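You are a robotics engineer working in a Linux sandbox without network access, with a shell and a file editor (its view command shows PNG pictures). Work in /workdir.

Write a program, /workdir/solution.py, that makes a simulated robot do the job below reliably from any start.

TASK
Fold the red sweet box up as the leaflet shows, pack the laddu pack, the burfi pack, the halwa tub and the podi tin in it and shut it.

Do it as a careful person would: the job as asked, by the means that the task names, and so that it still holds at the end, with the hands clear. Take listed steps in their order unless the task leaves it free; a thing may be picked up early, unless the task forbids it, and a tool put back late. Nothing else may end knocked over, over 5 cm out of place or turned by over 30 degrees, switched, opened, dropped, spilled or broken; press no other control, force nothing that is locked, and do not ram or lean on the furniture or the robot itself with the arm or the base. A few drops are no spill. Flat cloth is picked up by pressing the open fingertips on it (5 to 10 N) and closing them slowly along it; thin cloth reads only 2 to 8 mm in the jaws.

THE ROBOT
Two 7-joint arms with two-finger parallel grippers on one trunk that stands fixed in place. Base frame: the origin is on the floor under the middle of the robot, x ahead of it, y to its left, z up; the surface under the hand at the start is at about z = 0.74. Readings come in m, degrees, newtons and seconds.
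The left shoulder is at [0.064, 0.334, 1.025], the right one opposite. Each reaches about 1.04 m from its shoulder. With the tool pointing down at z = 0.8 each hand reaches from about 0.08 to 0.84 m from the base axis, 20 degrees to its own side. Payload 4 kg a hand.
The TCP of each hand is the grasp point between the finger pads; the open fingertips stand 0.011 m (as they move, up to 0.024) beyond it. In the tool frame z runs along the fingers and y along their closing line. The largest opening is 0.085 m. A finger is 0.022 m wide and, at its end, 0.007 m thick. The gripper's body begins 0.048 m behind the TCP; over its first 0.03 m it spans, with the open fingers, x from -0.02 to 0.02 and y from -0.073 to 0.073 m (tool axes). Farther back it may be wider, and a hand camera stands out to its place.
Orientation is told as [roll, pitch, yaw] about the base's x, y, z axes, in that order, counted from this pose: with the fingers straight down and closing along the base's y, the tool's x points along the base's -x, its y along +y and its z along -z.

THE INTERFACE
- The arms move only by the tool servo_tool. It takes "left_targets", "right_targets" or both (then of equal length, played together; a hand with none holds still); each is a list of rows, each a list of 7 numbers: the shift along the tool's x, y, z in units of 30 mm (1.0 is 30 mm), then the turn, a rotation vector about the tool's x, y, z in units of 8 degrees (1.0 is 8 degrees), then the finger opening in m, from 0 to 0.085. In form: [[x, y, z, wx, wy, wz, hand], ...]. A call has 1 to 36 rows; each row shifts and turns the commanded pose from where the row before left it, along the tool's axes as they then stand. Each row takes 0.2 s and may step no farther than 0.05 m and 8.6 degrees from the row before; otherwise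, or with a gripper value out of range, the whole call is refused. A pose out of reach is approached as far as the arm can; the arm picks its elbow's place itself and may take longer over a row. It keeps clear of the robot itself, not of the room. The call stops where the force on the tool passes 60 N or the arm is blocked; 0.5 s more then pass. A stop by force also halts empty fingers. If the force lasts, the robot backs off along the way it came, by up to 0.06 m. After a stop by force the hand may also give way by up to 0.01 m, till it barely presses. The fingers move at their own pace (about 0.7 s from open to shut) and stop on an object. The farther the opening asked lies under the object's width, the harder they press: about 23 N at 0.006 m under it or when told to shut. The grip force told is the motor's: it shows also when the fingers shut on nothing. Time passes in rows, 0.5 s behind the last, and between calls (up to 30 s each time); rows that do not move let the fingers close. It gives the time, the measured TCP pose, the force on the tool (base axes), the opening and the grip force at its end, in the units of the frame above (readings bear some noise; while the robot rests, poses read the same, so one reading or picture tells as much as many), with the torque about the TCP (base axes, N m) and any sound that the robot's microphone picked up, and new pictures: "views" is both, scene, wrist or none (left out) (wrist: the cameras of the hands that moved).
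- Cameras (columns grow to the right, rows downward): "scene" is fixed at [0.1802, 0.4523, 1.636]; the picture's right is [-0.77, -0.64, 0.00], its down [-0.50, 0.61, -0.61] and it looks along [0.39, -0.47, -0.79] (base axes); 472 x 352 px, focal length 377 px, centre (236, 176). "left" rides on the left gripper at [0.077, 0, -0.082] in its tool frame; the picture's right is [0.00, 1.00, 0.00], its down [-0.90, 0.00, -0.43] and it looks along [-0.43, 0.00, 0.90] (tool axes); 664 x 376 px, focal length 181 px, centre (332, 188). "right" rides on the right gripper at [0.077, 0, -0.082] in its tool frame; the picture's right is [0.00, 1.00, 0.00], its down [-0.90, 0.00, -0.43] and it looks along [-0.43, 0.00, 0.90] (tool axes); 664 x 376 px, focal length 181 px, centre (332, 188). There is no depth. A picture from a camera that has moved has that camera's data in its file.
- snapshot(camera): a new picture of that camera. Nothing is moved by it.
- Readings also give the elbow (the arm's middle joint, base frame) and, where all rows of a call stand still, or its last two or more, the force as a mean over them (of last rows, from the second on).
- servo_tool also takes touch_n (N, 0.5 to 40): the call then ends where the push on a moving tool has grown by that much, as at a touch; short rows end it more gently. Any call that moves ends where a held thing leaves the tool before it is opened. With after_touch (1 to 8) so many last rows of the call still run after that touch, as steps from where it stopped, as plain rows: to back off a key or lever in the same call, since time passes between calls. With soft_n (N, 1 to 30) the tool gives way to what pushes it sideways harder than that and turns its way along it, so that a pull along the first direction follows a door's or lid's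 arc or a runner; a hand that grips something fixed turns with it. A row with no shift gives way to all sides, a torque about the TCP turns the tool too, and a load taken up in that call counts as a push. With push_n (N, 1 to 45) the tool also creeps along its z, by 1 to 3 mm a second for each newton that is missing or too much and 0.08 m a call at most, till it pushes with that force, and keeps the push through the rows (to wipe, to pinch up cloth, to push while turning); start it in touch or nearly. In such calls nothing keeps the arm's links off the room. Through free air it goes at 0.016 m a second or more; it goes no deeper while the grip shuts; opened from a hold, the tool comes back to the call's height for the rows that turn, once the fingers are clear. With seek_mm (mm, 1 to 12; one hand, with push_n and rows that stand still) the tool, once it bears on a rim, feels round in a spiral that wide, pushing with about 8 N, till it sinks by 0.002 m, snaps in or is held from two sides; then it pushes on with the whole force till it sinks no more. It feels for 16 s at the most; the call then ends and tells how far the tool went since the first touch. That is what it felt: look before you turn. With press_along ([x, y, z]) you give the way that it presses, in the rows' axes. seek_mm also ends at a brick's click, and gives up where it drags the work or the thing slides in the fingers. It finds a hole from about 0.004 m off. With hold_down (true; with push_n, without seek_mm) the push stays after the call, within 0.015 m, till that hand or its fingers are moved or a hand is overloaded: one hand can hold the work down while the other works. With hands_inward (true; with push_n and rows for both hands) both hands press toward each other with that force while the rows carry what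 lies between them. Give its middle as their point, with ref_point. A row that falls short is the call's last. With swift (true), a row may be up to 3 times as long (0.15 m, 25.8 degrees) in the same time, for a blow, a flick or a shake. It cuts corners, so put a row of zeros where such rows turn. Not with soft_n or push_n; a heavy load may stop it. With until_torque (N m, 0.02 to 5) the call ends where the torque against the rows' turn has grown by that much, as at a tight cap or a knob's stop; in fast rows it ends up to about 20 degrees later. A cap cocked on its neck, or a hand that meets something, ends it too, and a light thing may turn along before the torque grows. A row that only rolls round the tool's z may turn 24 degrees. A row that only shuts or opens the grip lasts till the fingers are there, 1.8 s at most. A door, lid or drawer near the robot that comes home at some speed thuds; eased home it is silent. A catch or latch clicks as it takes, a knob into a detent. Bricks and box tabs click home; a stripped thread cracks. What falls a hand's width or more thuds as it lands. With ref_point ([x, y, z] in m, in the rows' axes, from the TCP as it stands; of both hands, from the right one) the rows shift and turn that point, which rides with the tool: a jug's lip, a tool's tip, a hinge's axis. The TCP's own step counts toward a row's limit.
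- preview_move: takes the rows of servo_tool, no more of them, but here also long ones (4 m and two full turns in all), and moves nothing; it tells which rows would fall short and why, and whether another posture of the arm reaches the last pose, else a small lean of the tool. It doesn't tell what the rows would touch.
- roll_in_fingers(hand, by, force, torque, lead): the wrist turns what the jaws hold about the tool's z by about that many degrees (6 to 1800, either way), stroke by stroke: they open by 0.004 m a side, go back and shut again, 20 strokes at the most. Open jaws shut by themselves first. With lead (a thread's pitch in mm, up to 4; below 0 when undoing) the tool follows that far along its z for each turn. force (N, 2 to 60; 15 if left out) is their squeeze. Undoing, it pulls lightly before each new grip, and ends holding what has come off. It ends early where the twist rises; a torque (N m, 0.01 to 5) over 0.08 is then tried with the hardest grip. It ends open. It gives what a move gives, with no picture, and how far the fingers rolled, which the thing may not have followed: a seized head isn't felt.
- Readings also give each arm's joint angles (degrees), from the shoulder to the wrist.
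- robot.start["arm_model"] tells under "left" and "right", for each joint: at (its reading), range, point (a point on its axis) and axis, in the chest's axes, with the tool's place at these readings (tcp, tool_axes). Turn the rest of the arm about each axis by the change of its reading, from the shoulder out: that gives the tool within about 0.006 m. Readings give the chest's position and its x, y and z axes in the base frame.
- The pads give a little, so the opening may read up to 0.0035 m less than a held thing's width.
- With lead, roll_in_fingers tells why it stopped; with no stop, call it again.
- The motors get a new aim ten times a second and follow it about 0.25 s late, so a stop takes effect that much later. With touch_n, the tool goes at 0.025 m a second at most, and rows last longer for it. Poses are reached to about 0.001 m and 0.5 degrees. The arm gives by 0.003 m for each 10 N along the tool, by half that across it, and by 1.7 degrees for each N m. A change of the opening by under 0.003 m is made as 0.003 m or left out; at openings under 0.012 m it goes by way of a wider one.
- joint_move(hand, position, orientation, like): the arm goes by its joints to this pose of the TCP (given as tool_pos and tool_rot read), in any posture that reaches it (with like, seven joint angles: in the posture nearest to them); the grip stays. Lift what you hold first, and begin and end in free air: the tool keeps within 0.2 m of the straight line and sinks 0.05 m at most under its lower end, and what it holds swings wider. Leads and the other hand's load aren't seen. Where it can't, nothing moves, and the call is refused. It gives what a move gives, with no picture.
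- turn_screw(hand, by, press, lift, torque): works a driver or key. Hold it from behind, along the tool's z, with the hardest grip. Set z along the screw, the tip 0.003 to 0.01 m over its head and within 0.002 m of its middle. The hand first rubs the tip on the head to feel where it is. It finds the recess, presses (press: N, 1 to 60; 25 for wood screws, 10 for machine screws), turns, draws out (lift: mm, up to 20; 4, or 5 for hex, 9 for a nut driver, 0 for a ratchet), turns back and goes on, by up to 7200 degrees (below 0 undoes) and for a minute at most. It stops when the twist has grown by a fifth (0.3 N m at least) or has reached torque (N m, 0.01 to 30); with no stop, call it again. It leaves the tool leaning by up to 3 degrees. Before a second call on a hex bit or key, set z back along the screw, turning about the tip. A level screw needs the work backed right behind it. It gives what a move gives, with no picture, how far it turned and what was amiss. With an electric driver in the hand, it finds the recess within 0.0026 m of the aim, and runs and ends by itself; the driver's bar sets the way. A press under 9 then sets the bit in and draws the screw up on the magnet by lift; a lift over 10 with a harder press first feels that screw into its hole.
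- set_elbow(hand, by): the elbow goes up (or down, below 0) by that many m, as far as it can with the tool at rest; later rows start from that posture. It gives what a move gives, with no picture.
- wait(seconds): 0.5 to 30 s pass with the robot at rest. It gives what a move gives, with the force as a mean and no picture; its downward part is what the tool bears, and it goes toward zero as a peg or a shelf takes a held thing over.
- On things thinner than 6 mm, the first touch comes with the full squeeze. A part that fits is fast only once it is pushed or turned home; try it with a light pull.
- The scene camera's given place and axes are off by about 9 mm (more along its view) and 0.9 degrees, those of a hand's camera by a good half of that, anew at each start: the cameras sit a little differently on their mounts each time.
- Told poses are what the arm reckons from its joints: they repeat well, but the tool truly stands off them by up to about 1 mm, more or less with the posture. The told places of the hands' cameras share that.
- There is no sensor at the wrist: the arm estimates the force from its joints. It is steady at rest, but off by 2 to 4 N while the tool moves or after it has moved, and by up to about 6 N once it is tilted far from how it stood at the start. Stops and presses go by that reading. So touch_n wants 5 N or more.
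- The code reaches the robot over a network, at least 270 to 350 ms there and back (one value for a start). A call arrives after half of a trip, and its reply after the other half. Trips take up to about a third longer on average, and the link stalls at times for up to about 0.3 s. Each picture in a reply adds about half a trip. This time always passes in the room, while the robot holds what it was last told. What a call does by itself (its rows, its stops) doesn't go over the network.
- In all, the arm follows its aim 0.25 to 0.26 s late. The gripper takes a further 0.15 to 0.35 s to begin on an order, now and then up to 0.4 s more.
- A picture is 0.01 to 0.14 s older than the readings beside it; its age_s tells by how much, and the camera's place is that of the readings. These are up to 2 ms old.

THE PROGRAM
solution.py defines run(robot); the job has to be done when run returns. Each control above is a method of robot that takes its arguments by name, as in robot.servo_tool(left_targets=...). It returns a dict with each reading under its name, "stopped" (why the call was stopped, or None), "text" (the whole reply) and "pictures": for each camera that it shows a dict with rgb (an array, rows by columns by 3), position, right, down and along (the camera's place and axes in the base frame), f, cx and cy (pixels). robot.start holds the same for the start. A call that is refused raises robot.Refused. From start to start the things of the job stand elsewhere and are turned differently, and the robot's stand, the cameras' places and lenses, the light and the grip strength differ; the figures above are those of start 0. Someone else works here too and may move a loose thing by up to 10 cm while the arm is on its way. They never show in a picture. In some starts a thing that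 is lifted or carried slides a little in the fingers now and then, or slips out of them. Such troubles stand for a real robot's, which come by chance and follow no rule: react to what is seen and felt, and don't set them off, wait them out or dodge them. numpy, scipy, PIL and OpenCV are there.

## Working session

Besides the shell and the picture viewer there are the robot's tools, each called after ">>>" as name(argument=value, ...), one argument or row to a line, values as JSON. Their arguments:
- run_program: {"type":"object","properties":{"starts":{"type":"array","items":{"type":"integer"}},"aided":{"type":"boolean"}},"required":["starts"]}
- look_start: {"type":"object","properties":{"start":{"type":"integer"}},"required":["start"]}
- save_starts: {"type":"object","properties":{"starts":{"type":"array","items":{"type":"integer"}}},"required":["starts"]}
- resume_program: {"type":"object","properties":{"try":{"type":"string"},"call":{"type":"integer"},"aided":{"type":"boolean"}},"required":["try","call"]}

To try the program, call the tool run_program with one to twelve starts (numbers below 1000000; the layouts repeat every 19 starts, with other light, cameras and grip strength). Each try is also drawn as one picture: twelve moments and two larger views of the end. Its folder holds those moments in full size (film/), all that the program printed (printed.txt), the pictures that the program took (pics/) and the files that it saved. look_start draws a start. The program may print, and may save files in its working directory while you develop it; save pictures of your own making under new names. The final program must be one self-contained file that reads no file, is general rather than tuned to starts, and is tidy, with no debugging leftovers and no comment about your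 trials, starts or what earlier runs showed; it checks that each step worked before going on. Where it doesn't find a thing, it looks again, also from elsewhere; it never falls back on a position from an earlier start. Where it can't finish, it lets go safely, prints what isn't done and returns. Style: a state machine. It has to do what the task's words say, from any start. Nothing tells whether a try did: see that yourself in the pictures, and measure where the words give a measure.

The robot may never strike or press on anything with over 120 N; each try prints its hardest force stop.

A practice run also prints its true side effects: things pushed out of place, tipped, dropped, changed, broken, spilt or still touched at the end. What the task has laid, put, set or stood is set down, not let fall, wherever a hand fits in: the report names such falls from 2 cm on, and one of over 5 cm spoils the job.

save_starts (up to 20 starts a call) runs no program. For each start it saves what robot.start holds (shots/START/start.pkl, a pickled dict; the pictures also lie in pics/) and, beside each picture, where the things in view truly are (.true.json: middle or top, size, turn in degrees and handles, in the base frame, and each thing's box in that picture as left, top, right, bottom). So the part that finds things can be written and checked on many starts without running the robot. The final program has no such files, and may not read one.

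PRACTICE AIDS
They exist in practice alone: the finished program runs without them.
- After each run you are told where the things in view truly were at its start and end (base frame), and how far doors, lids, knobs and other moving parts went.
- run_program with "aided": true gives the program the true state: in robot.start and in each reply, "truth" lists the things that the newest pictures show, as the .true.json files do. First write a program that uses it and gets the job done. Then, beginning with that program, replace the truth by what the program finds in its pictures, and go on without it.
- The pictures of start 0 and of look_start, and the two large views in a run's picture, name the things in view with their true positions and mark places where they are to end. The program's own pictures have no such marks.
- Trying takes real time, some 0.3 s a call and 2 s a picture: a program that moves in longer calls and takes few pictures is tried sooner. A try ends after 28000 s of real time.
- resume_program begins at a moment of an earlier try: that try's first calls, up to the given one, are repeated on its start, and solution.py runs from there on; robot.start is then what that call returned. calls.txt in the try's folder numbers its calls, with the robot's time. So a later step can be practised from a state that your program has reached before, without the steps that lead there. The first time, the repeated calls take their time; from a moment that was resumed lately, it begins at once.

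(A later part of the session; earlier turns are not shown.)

```bash
cd /workdir; ls; ls src work runs; cat src/core.py
```

```text
pics
runs
shots
solution.py
src
start0
work
runs:
002_start12
003_start2
004_start2
005_start2
006_start2
007_start2
008_start2
009_start2
010_start2
011_start12
012_start1
013_start1
014_start2
015_start2
016_start2
017_start2
018_start2
019_start2
020_start2
021_start2
022_start2
023_start2
024_start2
025_start2
026_start2
027_start2

src:
core.py
dbg.py
model.py
old
st.py
t10.py
t11.py
t5.py
t6.py
t7.py
t8.py
t9.py

work:
close.png
g1.py
g2.py
geo.py
grip.py
leaf.png
lefts.png
maps.png
ov.py
r1.png
s.png
scenes.png
sheet.py
vis.py
import math
import re
from collections import namedtuple

import cv2
import numpy as np
from scipy.optimize import least_squares
from scipy.spatial.transform import Rotation

X, Y, Z = np.eye(3)
TOOL_DOWN = np.diag([-1.0, 1.0, -1.0])
HANDS = ("left", "right")
SIDE = {"left": 1, "right": -1}
SHOULDER_X, SHOULDER_Y, WRIST_TO_TCP = 62.0, 332.0, 309.0
OPEN = 85.0


def vec(*values):
    return np.array(values, float)


def sind(angle):
    return np.sin(np.radians(angle))


def cosd(angle):
    return np.cos(np.radians(angle))


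def wrap(angle):
    return (angle + 180.0) % 360.0 - 180.0


def turn(rotvec_deg):
    return Rotation.from_rotvec(np.asarray(rotvec_deg, float), degrees=True).as_matrix()


def tip_reach(opening):
    """How far the fingertips stand beyond the TCP at this opening."""
    link = 57.15
    swing = sind(-5.85) + opening / 2 / link
    return 24.0 - link * (cosd(5.85) - math.sqrt(1 - swing * swing))


def attitude_matrix(attitude):
    """Tool axes for (yaw, lean of the wrist toward +x, lean toward +y), in degrees."""
    yaw, lean_x, lean_y = attitude
    return turn((-lean_y, lean_x, 0)) @ turn(Z * yaw) @ TOOL_DOWN


def matrix_attitude(axes):
    up = -axes[:, 2]
    side = math.hypot(up[0], up[1])
    lean = up[:2] * math.degrees(math.atan2(side, up[2])) / max(side, 1e-9)
    flat = turn((-lean[1], lean[0], 0)).T @ axes @ TOOL_DOWN
    return vec(math.degrees(math.atan2(flat[1, 0], flat[0, 0])), *lean)


class Frame:
    """An upright frame on the table: origin in base mm, yaw in degrees."""

    def __init__(self, x, y, z, yaw):
        self.origin, self.yaw = vec(x, y, z), yaw
        self.axes = turn(Z * yaw)

    def to_base(self, points):
        return np.asarray(points, float) @ self.axes.T + self.origin

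    def to_local(self, points):
        return (np.asarray(points, float) - self.origin) @ self.axes

    def attitude(self, attitude):
        return vec(attitude[0] + self.yaw, *(self.axes[:2, :2] @ np.asarray(attitude[1:], float)))

    def way(self, tip=None, attitude=None, opening=None, speed=None):
        return Way(None if tip is None else self.to_base(tip),
                   None if attitude is None else self.attitude(attitude), opening, speed)


# A waypoint of the point between the fingertips; None keeps the value before. Speed is in mm a row.
Way = namedtuple("Way", "tip attitude opening speed", defaults=(None,) * 4)
STILL = Way()


class Chain:
    """The joints of one arm."""

    def __init__(self, start, hand):
        model = start["arm_model"][hand]
        self.side, self.rest = SIDE[hand], vec(*model["at"])
        self.points = 1000 * (np.array(model["point"]) + start["chest position"])
        self.axes = np.array(model["axis"])
        self.place = 1000 * (vec(*model["tcp"]) + start["chest position"])
        self.tool = np.array(model["tool_axes"]).T

    def forward(self, joints):
        place, tool = self.place, self.tool
        for point, axis, angle in zip(self.points[::-1], self.axes[::-1], (joints - self.rest)[::-1]):
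            swing = turn(axis * angle)
            place, tool = swing @ (place - point) + point, swing @ tool
        return place, tool

    def posture(self, place, attitude):
        """The joint angles for this pose of the TCP with the elbow upright."""
        axes = attitude_matrix(attitude)
        wrist = place - axes[:, 2] * WRIST_TO_TCP
        bearing = math.degrees(math.atan2(wrist[1] - self.side * SHOULDER_Y, wrist[0] - SHOULDER_X))

        def misses(free):
            at, tool = self.forward(np.insert(free, 2, 0.0))
            return np.append(at - place, 200 * (tool - axes))

        seed = [-self.side * bearing, 30, 100, 0, 50, self.side * (180 + bearing - attitude[0])]
        bounds = [-180, -30, 0, -360, 0, -720], [180, 126, 180, 360, 180, 720]
        return wrap(np.insert(least_squares(misses, seed, bounds=bounds).x, 2, 0.0))


class Arms:
    """Turns waypoints into servo rows and keeps track of each hand's commanded pose."""

    ROW_SHIFT, ROW_TURN, MAX_ROWS = 47.0, 8.3, 36

    def __init__(self, robot):
        self.robot = robot
        self.reading = dict(robot.start)
        self.chains = {hand: Chain(robot.start, hand) for hand in HANDS}
        self.aim = {}
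        for hand in HANDS:
            self.resync(hand, opening=min(OPEN, self.gap(hand)))

    def note(self, reply):
        self.reading.update(reply)

    def gap(self, hand):
        return 1000 * self.reading[hand + "_opening"]

    def force(self, hand):
        return vec(*self.reading[hand + "_ft_force"])

    def pose(self, hand):
        axes = Rotation.from_euler("xyz", self.reading[hand + "_tool_rot"], degrees=True).as_matrix()
        return 1000 * vec(*self.reading[hand + "_tool_pos"]), axes @ TOOL_DOWN

    def tip(self, hand):
        place, axes = self.pose(hand)
        return place + axes[:, 2] * tip_reach(min(OPEN, self.gap(hand)))

    def resync(self, hand, opening=None):
        """Takes the measured pose as the commanded one."""
        place, axes = self.pose(hand)
        opening = self.aim[hand].opening if opening is None else opening
        self.aim[hand] = Way(place + axes[:, 2] * tip_reach(opening), matrix_attitude(axes), opening)

    def _steps(self, paths):
        """Cuts the hands' paths into waypoints, one for each row, that run together."""
        now = {hand: self.aim[hand] for hand in paths}
        steps = {hand: [] for hand in paths}
        for i in range(max(map(len, paths.values()))):
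            goal, count = {}, 1
            for hand, path in paths.items():
                way, old = path[i] if i < len(path) else STILL, now[hand]
                new = Way(*(a if b is None else np.asarray(b, float) for a, b in zip(old[:3], way)))
                new = goal[hand] = new._replace(attitude=old.attitude + wrap(new.attitude - old.attitude))
                shift = np.linalg.norm(new.tip - old.tip)
                swing = np.linalg.norm(new.attitude - old.attitude)
                grow = abs(tip_reach(new.opening) - tip_reach(old.opening))
                count = max(count, math.ceil(shift / (way.speed or self.ROW_SHIFT)), math.ceil(swing / self.ROW_TURN),
                            math.ceil((shift + grow + 0.42 * swing) / self.ROW_SHIFT))
            for hand in paths:
                for share in np.arange(1, count + 1) / count:
                    steps[hand].append(Way(*(a + (b - a) * share for a, b in zip(now[hand][:3], goal[hand]))))
            now = goal
        return steps

    @staticmethod
    def _rows(start, steps):
        rows = []
        for old, new in zip([start] + steps, steps):
            axes, new_axes = attitude_matrix(old.attitude), attitude_matrix(new.attitude)
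            shift = new.tip - new_axes[:, 2] * tip_reach(new.opening) - old.tip + axes[:, 2] * tip_reach(old.opening)
            swing = Rotation.from_matrix(axes.T @ new_axes).as_rotvec(degrees=True)
            rows.append([*map(float, axes.T @ shift / 30), *map(float, swing / 8), float(new.opening) / 1000])
        return rows

    def move(self, left=None, right=None, **options):
        """Plays the paths. Returns why the motion was stopped or fell short, or None."""
        steps = self._steps({hand: path for hand, path in zip(HANDS, (left, right)) if path})
        for first in range(0, len(next(iter(steps.values()))), self.MAX_ROWS):
            part = {hand: ways[first:first + self.MAX_ROWS] for hand, ways in steps.items()}
            rows = {hand + "_targets": self._rows(self.aim[hand], ways) for hand, ways in part.items()}
            self.note(self.robot.servo_tool(**rows, **options))
            trouble = self.reading["stopped"] or ("out of reach" if "out of reach" in self.reading["text"] else None)
            row = re.search(r"stopped in row (\d+)", self.reading["text"])
            for hand, ways in part.items():
                self.aim[hand] = ways[min(int(row[1]), len(ways)) - 1 if row else -1]
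                if trouble or "push_n" in options:
                    self.resync(hand)
            if trouble:
                return trouble
        return None

    def go(self, hand, *path, **options):
        return self.move(**{hand: path}, **options)

    def reach(self, hand, *path):
        """Follows a path that ends in free air, and corrects the hand's pose there. Tells whether it arrived."""
        trouble = self.go(hand, *path)
        goal = Way(*(next((way[i] for way in path[::-1] if way[i] is not None), self.aim[hand][i]) for i in range(3)))
        for _ in range(3):
            if trouble and "reach" not in trouble and "left the tool" not in trouble:
                return False
            aimed = self.aim[hand]
            self.resync(hand)
            if (np.linalg.norm(self.aim[hand].tip - goal.tip) < 1.3
                    and np.linalg.norm(wrap(self.aim[hand].attitude - goal.attitude)) < 1.0):
                self.aim[hand] = aimed
                return True
            trouble = self.go(hand, goal, STILL)
        return False

    def touch(self, hand, shift, newtons=6):
        """Feels along the shift. Returns where the fingertips met something, or None."""
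        stopped = self.go(hand, Way(self.aim[hand].tip + shift), touch_n=newtons)
        return self.tip(hand) if stopped else None

    def press(self, hand, newtons, *path, keep=False):
        """Presses straight down with this force, along the path if there is one."""
        down = attitude_matrix(self.aim[hand].attitude).T @ -Z
        options = dict(hold_down=True) if keep else {}
        return self.go(hand, *(path or (STILL,) * 3), push_n=newtons, press_along=list(map(float, down)), **options)

    def wait(self, seconds):
        self.note(self.robot.wait(seconds=seconds))

    def travel(self, hand, way):
        """Goes by the joints to a pose in free air, where the elbow then stands upright."""
        axes = attitude_matrix(way.attitude)
        place = way.tip - axes[:, 2] * tip_reach(self.aim[hand].opening)
        angles = Rotation.from_matrix(axes @ TOOL_DOWN).as_euler("xyz", degrees=True)
        self.note(self.robot.joint_move(hand=hand, position=(place / 1000).tolist(), orientation=angles.tolist(),
                                        like=self.chains[hand].posture(place, way.attitude).tolist()))
        self.resync(hand)
        return self.reach(hand, way)
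```

```bash
cd /workdir; cat src/model.py src/dbg.py src/st.py; cat src/t10.py src/t11.py
```

```text
# ---------------------------------------------------------------- the box
# Box frame: origin under the middle of the base, u toward the lid, v to the left. All sizes in mm.
CARD = 2.8
# A panel's outline in the flat blank, the panel that it hangs on, a point of their crease and the way out from it.
Panel = namedtuple("Panel", "outline parent crease out")


def _panels():
    def whole(half):
        return [*half, *((u, -v) for u, v in half[::-1])]

    panels = {
        "base": Panel(whole([(-59, 98.5), (59, 98.5)]), None, None, None),
        "front": Panel(whole([(-59, 95.5), (-114, 95.5), (-114, 10.5), (-107, 7), (-104, 0)]), "base", (-59, 0), (-1, 0)),
        "back": Panel(whole([(59, 95.5), (114, 95.5)]), "base", (59, 0), (1, 0)),
        "lid": Panel(whole([(114, 87), (228, 87)]), "back", (114, 0), (1, 0)),
        "tuck": Panel(whole([(228, 84), (256, 84), (268, 78), (276, 64)]), "lid", (228, 0), (1, 0)),
    }
    for hand, side in SIDE.items():
        def add(name, outline, parent, crease):
            panels[f"{hand} {name}"] = Panel([(u, side * v) for u, v in outline], parent, (0, side * crease), (0, side))

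        ear = [(62, 95), (111, 95), (109, 128), (98, 149), (67, 149), (62, 144)]
        add("front ear", [(-u, v) for u, v in ear], "front", 95)
        add("back ear", ear, "back", 95)
        add("outer", [(-60, 98.5), (60, 98.5), (60, 153.5), (-60, 153.5)], "base", 98.5)
        add("top", [(-57, 153.5), (57, 153.5), (57, 160), (-57, 160)], f"{hand} outer", 153.5)
        add("inner", [(-57, 160), (57, 160), (54, 214), (-54, 214)], f"{hand} top", 160)
        add("wing", [(116, 87), (226, 87), (210, 133), (168, 133), (146, 123), (124, 106)], "lid", 87)
    return panels


PANELS = _panels()


def placements(angles):
    """For each panel the rotation and shift that take a point of the flat blank to its folded place."""
    placed = {}
    for name, panel in PANELS.items():
        if panel.parent is None:
            placed[name] = np.eye(3), np.zeros(3)
            continue
        fold = turn(np.cross(vec(*panel.out, 0), Z) * angles.get(name, 0.0))
        crease = vec(*panel.crease, CARD / 2)
        axes, shift = placed[panel.parent]
        placed[name] = axes @ fold, axes @ (crease - fold @ crease) + shift
    return placed


# ---------------------------------------------------------------- development aids
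np.set_printoptions(precision=1, suppress=True, linewidth=200)


class Dev(Arms):
    def __init__(s, robot):
        s.ang = {}; s.things = {}; s.n = 0
        super().__init__(robot)
        s.note(robot.start); s.n = 0
        if 'red sweet box' not in s.things: s.snap('scene', 'left', 'right')
        s.F = s.true_frame()

    def note(s, r):
        super().note(r); s.n += 1
        for t in r.get('truth') or []:
            s.things[t['name']] = t
            if 'now' in t: s.ang[t['name'][14:]] = t['now']
        extra = [l for l in r['text'].split('\n') if not l.startswith(('clock', 'left_', 'right_', 'chest', 'left joints', 'right joints', 'stops so far', 'taken', 'hardest press')) and 'as much as was asked' not in l and 'touch' not in l[:60] and 'left the tool' not in l]
        extra = [l for l in extra if not l.startswith('hardest')]
        if extra: print(f'   !{s.n}', ' | '.join(extra)[:220])

    def true_frame(s):
        b = s.things['red sweet box']
        return Frame(b['centre'][0] * 1000, b['centre'][1] * 1000, 740, wrap(b['yaw'] + 90))

    def show(s, tag, h):
        F = s.F
        print(f"#{s.n} {tag} {h[0]} tip", F.to_local(s.tip(h)), 'aim', F.to_local(s.aim[h].tip), 'F', s.force(h) @ F.axes, 'g %.1f' % s.gap(h)); s.kin(h)

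    def joints(s, tag):
        print(tag, [s.reading[h + '_joint angles'] for h in HANDS])

    def snap(s, *cams):
        for c in cams: s.note(s.robot.snapshot(camera=c))

    def look(s, tag, *cams, reframe=False):
        s.ang = {}
        s.snap(*cams)
        short = lambda n: ''.join(w[0] for w in n.split()).upper() if n != 'lid' else 'lid'
        b = s.things['red sweet box']
        print(f'#{s.n}', tag, 'box', s.F.to_local(np.array(b['centre']) * 1000), 'yaw %.0f' % wrap(b['yaw'] + 90 - s.F.yaw), 'tilt', b['tilt'], ' '.join(f'{short(k)}={v:.0f}' for k, v in sorted(s.ang.items()) if abs(v) > 0.5))
        if reframe: s.F = s.true_frame()

    def W(s, *a, **k): return s.F.way(*a, **k)

    def hold(s, h, at, att, n=40, above=90, ease=0.0):
        s.reach(h, s.W((*at, above), att, 0), s.W((*at, 14))); s.kin(h)
        s.touch(h, -Z * 16)
        side = s.F.axes @ vec(*att[1:], 0) * ease * n / 1000
        s.press(h, n, STILL, STILL, STILL, Way(s.aim[h].tip + side, speed=2), STILL, STILL, keep=True)
        s.show('hold', h)

    def release(s, h, up=100):
        s.reach(h, Way(s.aim[h].tip + Z * 25, speed=12), Way(s.aim[h].tip + Z * up))

    def drag(s, h, target, at=(10, 0), att=(180, 0, 0), n=12, speed=15):
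        s.reach(h, s.W((*at, 90), att, OPEN), s.W((*at, 12)))
        s.touch(h, -Z * 20)
        s.press(h, n)
        for i in range(4):
            z = s.aim[h].tip[2] - 740
            if not s.press(h, n, target.way((*at, z), att, speed=speed), STILL): break
        s.release(h)
        s.F = target; s.look(f'dragged {n} {speed}', h, reframe=True)

    def swivel(s, h):
        place, axes = s.pose(h)
        S = vec(SHOULDER_X, SIDE[h] * SHOULDER_Y, 1025); W = place - axes[:, 2] * 309; E = 1000 * vec(*s.reading[h + '_elbow'])
        d = (W - S) / np.linalg.norm(W - S); side = np.cross(Z, d); side /= np.linalg.norm(side)
        return math.degrees(math.atan2((E - S) @ side, (E - S) @ np.cross(d, side))) * SIDE[h]

    def kin(s, h):
        j = s.reading[h + '_joint angles']; a = s.swivel(h); e = s.reading[h + '_elbow']
        if abs(a) > 15 or j[3] > 140 or abs(j[6]) > 165 or abs(j[4]) > 165 or abs(j[5]) > 110 or e[1] > 0.47: print(f'   KIN {h} swivel {a:.0f}', e, j)

    def elbow(s, h):
        a = s.swivel(h)
        if abs(a) > 8:
            s.note(s.robot.set_elbow(hand=h, by=0.25)); s.resync(h)
        print(f'   elbow {h} {a:.0f} -> {s.swivel(h):.0f}', s.reading[h + '_elbow'], s.reading[h + '_joint angles'])

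    def slide(s, goal, pts=((-15, 70), (-15, -70)), pre=3.0, speed=15, gain=1.25):
        F = s.F; atts = ((270, 0, 0), (90, 0, 0)); z = {}
        target = Frame(*(F.origin + (goal.origin - F.origin) * gain), F.yaw + (goal.yaw - F.yaw) * gain)
        s.move(*[[s.W((*p, 100), a, 0), s.W((*p, 10))] for p, a in zip(pts, atts)])
        for h in HANDS: z[h] = s.touch(h, -Z * 16)[2] - 740
        s.move(*[[s.W((*p, z[h] - pre), a), STILL] for h, p, a in zip(HANDS, pts, atts)])
        for h in HANDS: s.show('pressed', h)
        s.move(*[[target.way((*p, z[h] - pre), a, speed=speed), STILL] for h, p, a in zip(HANDS, pts, atts)])
        for _ in range(2):
            if not s.move(*[[target.way((*p, 100), a), STILL] for p, a in zip(pts, atts)]): break
        s.F = goal
        s.look(f'slid {pre} {speed}', 'left', reframe=True)

    def park(s, h, att, opening=0, u=-40, v=200, z=180):
        if s.F.to_local(s.aim[h].tip)[2] < 100: s.release(h)
        s.travel(h, s.W((u, SIDE[h] * v, z), att, opening))

def at(F, point, att, x=0.0, y=0.0, opening=None, speed=None):
    """The waypoint that puts the spot (x, y) of the fingertips' plane at this point of the frame."""
    return F.way(vec(*point) - attitude_matrix(att) @ vec(x, y, 0), att, opening, speed)

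def spot(A, h, x=0.0, y=0.0):
    return A.F.to_local(A.tip(h) + A.pose(h)[1] @ vec(x, y, 0))

def arc(centre, out, r, a):
    return vec(*centre) + vec(*out, 0) * r * cosd(a) + Z * r * sind(a)

def find_edge(A, h, edge, out, att, x, y, opening):
    F = A.F
    start = vec(*edge, 0) + vec(*out, 0) * 8
    A.reach(h, at(F, start + Z * 60, att, x, y, opening), at(F, start + Z * 8, att, x, y))
    A.touch(h, -Z * 14, 5)
    start[2] = spot(A, h, x, y)[2] + 0.3
    A.reach(h, at(F, start, att, x, y))
    A.touch(h, F.axes @ vec(*out, 0) * -16, 5)
    A.show('edge', h); print('   spot', spot(A, h, x, y))
    return spot(A, h, x, y)

def back_wall(A):
    F = A.F; h = 'left'; U = (1, 0)
    A.hold('right', (-42, 0), (360, 0, -25), 30)
    att = (270, 5, 0)
    p = find_edge(A, h, (276, 20), U, att, 0, 42.5, OPEN)
    hinge = p - X * 217
    path = [at(F, arc(hinge, U, 217, a) - X * 4.5, att, 0, 42.5, speed=2 if a == 0 else None) for a in (0, 1, 2, 4, 7, 10, 14, 18, 22)]
    H = hinge + vec(53.8, 0, 11.4)
    path += [at(F, arc(H, U, 162, a) - vec(pre, 0, low), att, 0, 42.5) for a, pre, low in ((31, 4, 0), (36, 4, 0), (41, 4, 1), (46, 3, 3), (51, 2, 7), (56, 0, 12), (64, 0, 17), (72, 0, 20))]
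    A.go(h, *path, STILL); A.show('lift', h); A.look('', h)
    tip = F.to_local(A.aim[h].tip)
    A.go(h, A.W(tip, (270, 0, 0)), A.W(opening=0), STILL, STILL, STILL); A.show('grip', h); A.look('', h, 'scene')
    def pull(bw, lid): return A.W(arc(arc((59, 20, 1.4), U, 55, bw), U, 114, lid) + Z * 13, speed=10)
    A.go(h, pull(20, 90), pull(40, 92), pull(60, 96), pull(80, 105), STILL); A.show('pull', h); A.look('', h, 'scene')
    A.wait(2)
    A.go(h, pull(60, 96), pull(45, 88), A.W(opening=60), STILL, STILL, STILL, STILL); A.show('open', h)
    A.reach(h, A.W((120, 20, 230)), A.W((190, 25, 200), (180, 30, 8), 0)); A.look('free', h, 'scene')
    att = (180, 30, 8)
    A.go(h, at(F, (160, 25, 120), att, -11), at(F, (112, 25, 70), att, -11, speed=15), at(F, (112, 25, 20), att, -11, speed=15), STILL); A.show('down', h); A.look('', h, 'scene')
    def push(a, r=44): return at(F, arc((59, 25, 1.4), U, r, a) + vec(sind(a), 0, -cosd(a)) * 1.4, att, -11, speed=8)
    for aa in ((35, 50, 65), (80, 95), (110, 120), (130, 140), (150,)):
        A.go(h, *[push(a) for a in aa], STILL); A.show(f'over {aa}', h); A.look('', h, 'scene')
    A.wait(6)
    att = (180, 40, 8)
    A.go(h, push(130), push(110), push(90), STILL); A.show('back', h); A.look('', h, 'scene')
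    A.reach(h, at(F, (100, 25, 45), att, -11), at(F, (130, 170, 60), att, -11), at(F, (130, 190, 200), (180, 0, 10))); A.look('free', h, 'scene')
    A.show('holder', 'right')
    A.release('right', 200)
    A.look('free', h, 'scene', 'right')


def front_wall(A, pre=8.0):
    F = A.F; h = 'right'; U = (-1, 0); V = -45
    att = (180, 0, -12)
    A.park(h, att, u=-130, v=120, z=150)
    A.park('left', (360, 0, 30), u=-10, v=120)
    A.hold('left', (15, -5), (360, 0, 30), 40, ease=6)
    p = find_edge(A, h, (-114, V), U, att, 11, 8, 0)
    hinge = p + X * 55; hinge[2] = 1.4
    path = [at(F, arc(hinge, U, 55, a) + X * pre - Z, att, 11, 8, speed=2 if a == 0 else None) for a in (0, 3, 7, 12, 18, 25, 32)]
    A.go(h, *path, STILL); A.show('lift', h); A.look('', h)
    path = [at(F, hinge + vec(-u, 0, z), att, 11, 8, speed=8) for u, z, att in ((36, 32, att), (31, 33, att), (20, 34, (180, 0, -16)), (-1, 37, (180, -3, -20)))]
    att = (180, -5, -22)
    def push(a, r=44): return at(F, arc(hinge, U, r, a) + vec(-sind(a), 0, -cosd(a)) * 1.4, att, 11, 8, speed=8)
    A.go(h, *path, *[push(a) for a in (105, 120, 135, 147)], STILL); A.show('over', h); A.look('', h)
    A.wait(6)
    A.go(h, push(130), push(110), push(90), push(70), push(55))
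    A.reach(h, A.W((-110, -90, 100)))
    A.look('free', h)

def ear_way(F, side, end, wall, a, att, r=38, z=24):
    out = vec(end * cosd(wall), 0, sind(wall)); n = vec(-end * sind(wall), 0, cosd(wall))
    hinge = vec(end * 59, side * 95, 1.4) + out * z
    d = side * Y * cosd(a) + n * sind(a); m = -side * Y * sind(a) + n * cosd(a)
    R = attitude_matrix(att); sup = 11 * abs(R[:, 0] @ m) + 8 * abs(R[:, 1] @ m)
    return F.way(hinge + d * r - m * (sup + 1.4), att, 0, 12)

def ear(A, h, end, top=140, wall=79):
    F = A.F; side = SIDE[h]; yaw = 180 + 90 * side
    def att(a): return (yaw, 0, side * 15) if end < 0 else (yaw, np.interp(a, (0, 45, 90, 135), (0, -5, -15, -22)), side * np.interp(a, (0, 45, 90, 135), (40, 35, 25, 15)))
    W = lambda a, **k: ear_way(F, side, end, wall, a, att(a), **k)
    first = W(-25)
    A.reach(h, Way(first.tip + F.axes @ vec(0, side * (70 if end > 0 else 0), 70), first.attitude, 0), Way(first.tip + F.axes @ vec(0, side * (45 if end > 0 else 0), 15)), first)
    A.go(h, *[W(a) for a in (*range(-10, 91, 20), *range(105, top, 15), top)], STILL); A.show('ear top', h); A.look('', h)
    A.wait(5)
    A.go(h, *[W(a) for a in range(top - 20, 45, -20)], W(45))
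    A.reach(h, Way(A.aim[h].tip + F.axes @ vec(0, side * 30, 20)), A.W((0, side * 200, 110)))
    A.look('ear free', h)

def side_wall(A, h, pre=6.0, w=45):
    F = A.F; s = SIDE[h]; O = (0, s); att = (180, 0, 0); y = s * 8
    A.park(h, att, 0, u=0, v=230, z=110)
    p = find_edge(A, h, (0, s * 212), O, att, 0, y, 0)
    hinge = p - s * Y * 55
    path = [at(F, arc(hinge, O, 55, a) - s * Y * k, att, 0, y, speed=2 if a == 0 else 6) for a, k in ((0, pre), (5, pre), (15, pre), (25, pre), (35, pre), (45, pre), (50, pre))]
    A.go(h, *path, STILL); A.show('lift', h); A.look('', h)
    def back(v, z, g=0, speed=8, lean=-12, u=-8): return F.way((u, s * (v + 8 + g / 2), z + 2), (180, lean, 0), g, speed)
    A.wait(2)
    A.go(h, back(205, 36, lean=0, u=0), back(224, 25, lean=0, u=0), back(222, 3, lean=0, u=0), STILL); A.look('rest', h)
    A.go(h, back(208, 3, lean=0, u=0), *[back(*(arc((0, 98.5, 1.4), (0, 1), R, c)[1:] - (0, low + 2)), lean=0, u=0) for c, R, low in ((18, 107, 21), (26, 105, 20), (34, 104, 19), (42, 104, 18), (50, 104, 17))], STILL); A.show('up', h); A.look('', h)
    att = (180, -12, 0)
    A.go(h, back(139, 71, lean=-6, u=-4), back(103, 77), STILL); A.show('up', h); A.look('', h)
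    A.go(h, back(80, 79), back(62, 77), STILL); A.show('over', h); A.look('', h)
    A.go(h, back(62, 77, 55, 4), STILL, STILL, STILL); A.show('open', h); A.look('', h)
    A.go(h, back(54, 64, 55), back(52, 48, 55), STILL); A.show('down', h); A.look('', h)
    def span(inner, z, speed=4): return back(inner - 8, z, 100.5 - inner, speed)
    A.go(h, span(60, 46), STILL, STILL, span(65, 32), STILL); A.show('down', h); A.look('', h)
    A.go(h, span(78, 20), STILL, STILL); A.show('shut', h); A.look('', h, 'scene')
    A.go(h, F.way((-8, s * 95.3, 20), att, 0, speed=3), STILL, STILL, STILL, STILL, STILL); A.show('shut', h); A.look('', h, 'scene')
    A.wait(3)
    A.go(h, Way(opening=30), STILL, STILL, STILL); A.look('open', h); A.release(h); A.look('free', h, 'scene')

def run(robot):
    A = Dev(robot)
    A.park('left', (270, 0, 0), u=0, v=120, z=220); A.park('right', (90, 0, 0), u=0, v=150, z=220)
    goal = Frame(465, 185, 740, 0)
    for _ in range(3):
        if np.linalg.norm(A.F.origin - goal.origin) > 12: A.slide(goal)
    front_wall(A)
    A.park('right', (90, 0, -15), v=170, z=120)
    ear(A, 'right', -1); ear(A, 'right', 1)
    A.release('left', 120); A.park('left', (270, 0, 15), v=170, z=120)
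    A.reach('right', A.W((-20, -150, 120), (90, 0, -15)))
    A.hold('right', (-8, -45), (90, 0, -15), 30, ease=6)
    ear(A, 'left', -1); ear(A, 'left', 1)
    side_wall(A, 'left')
    A.release('right', 120); A.look('end', 'left', 'right', 'scene')

def run(robot):
    A = Dev(robot)
    side_wall(A, 'left')
    A.release('right', 120); A.look('end', 'left', 'right', 'scene')
```

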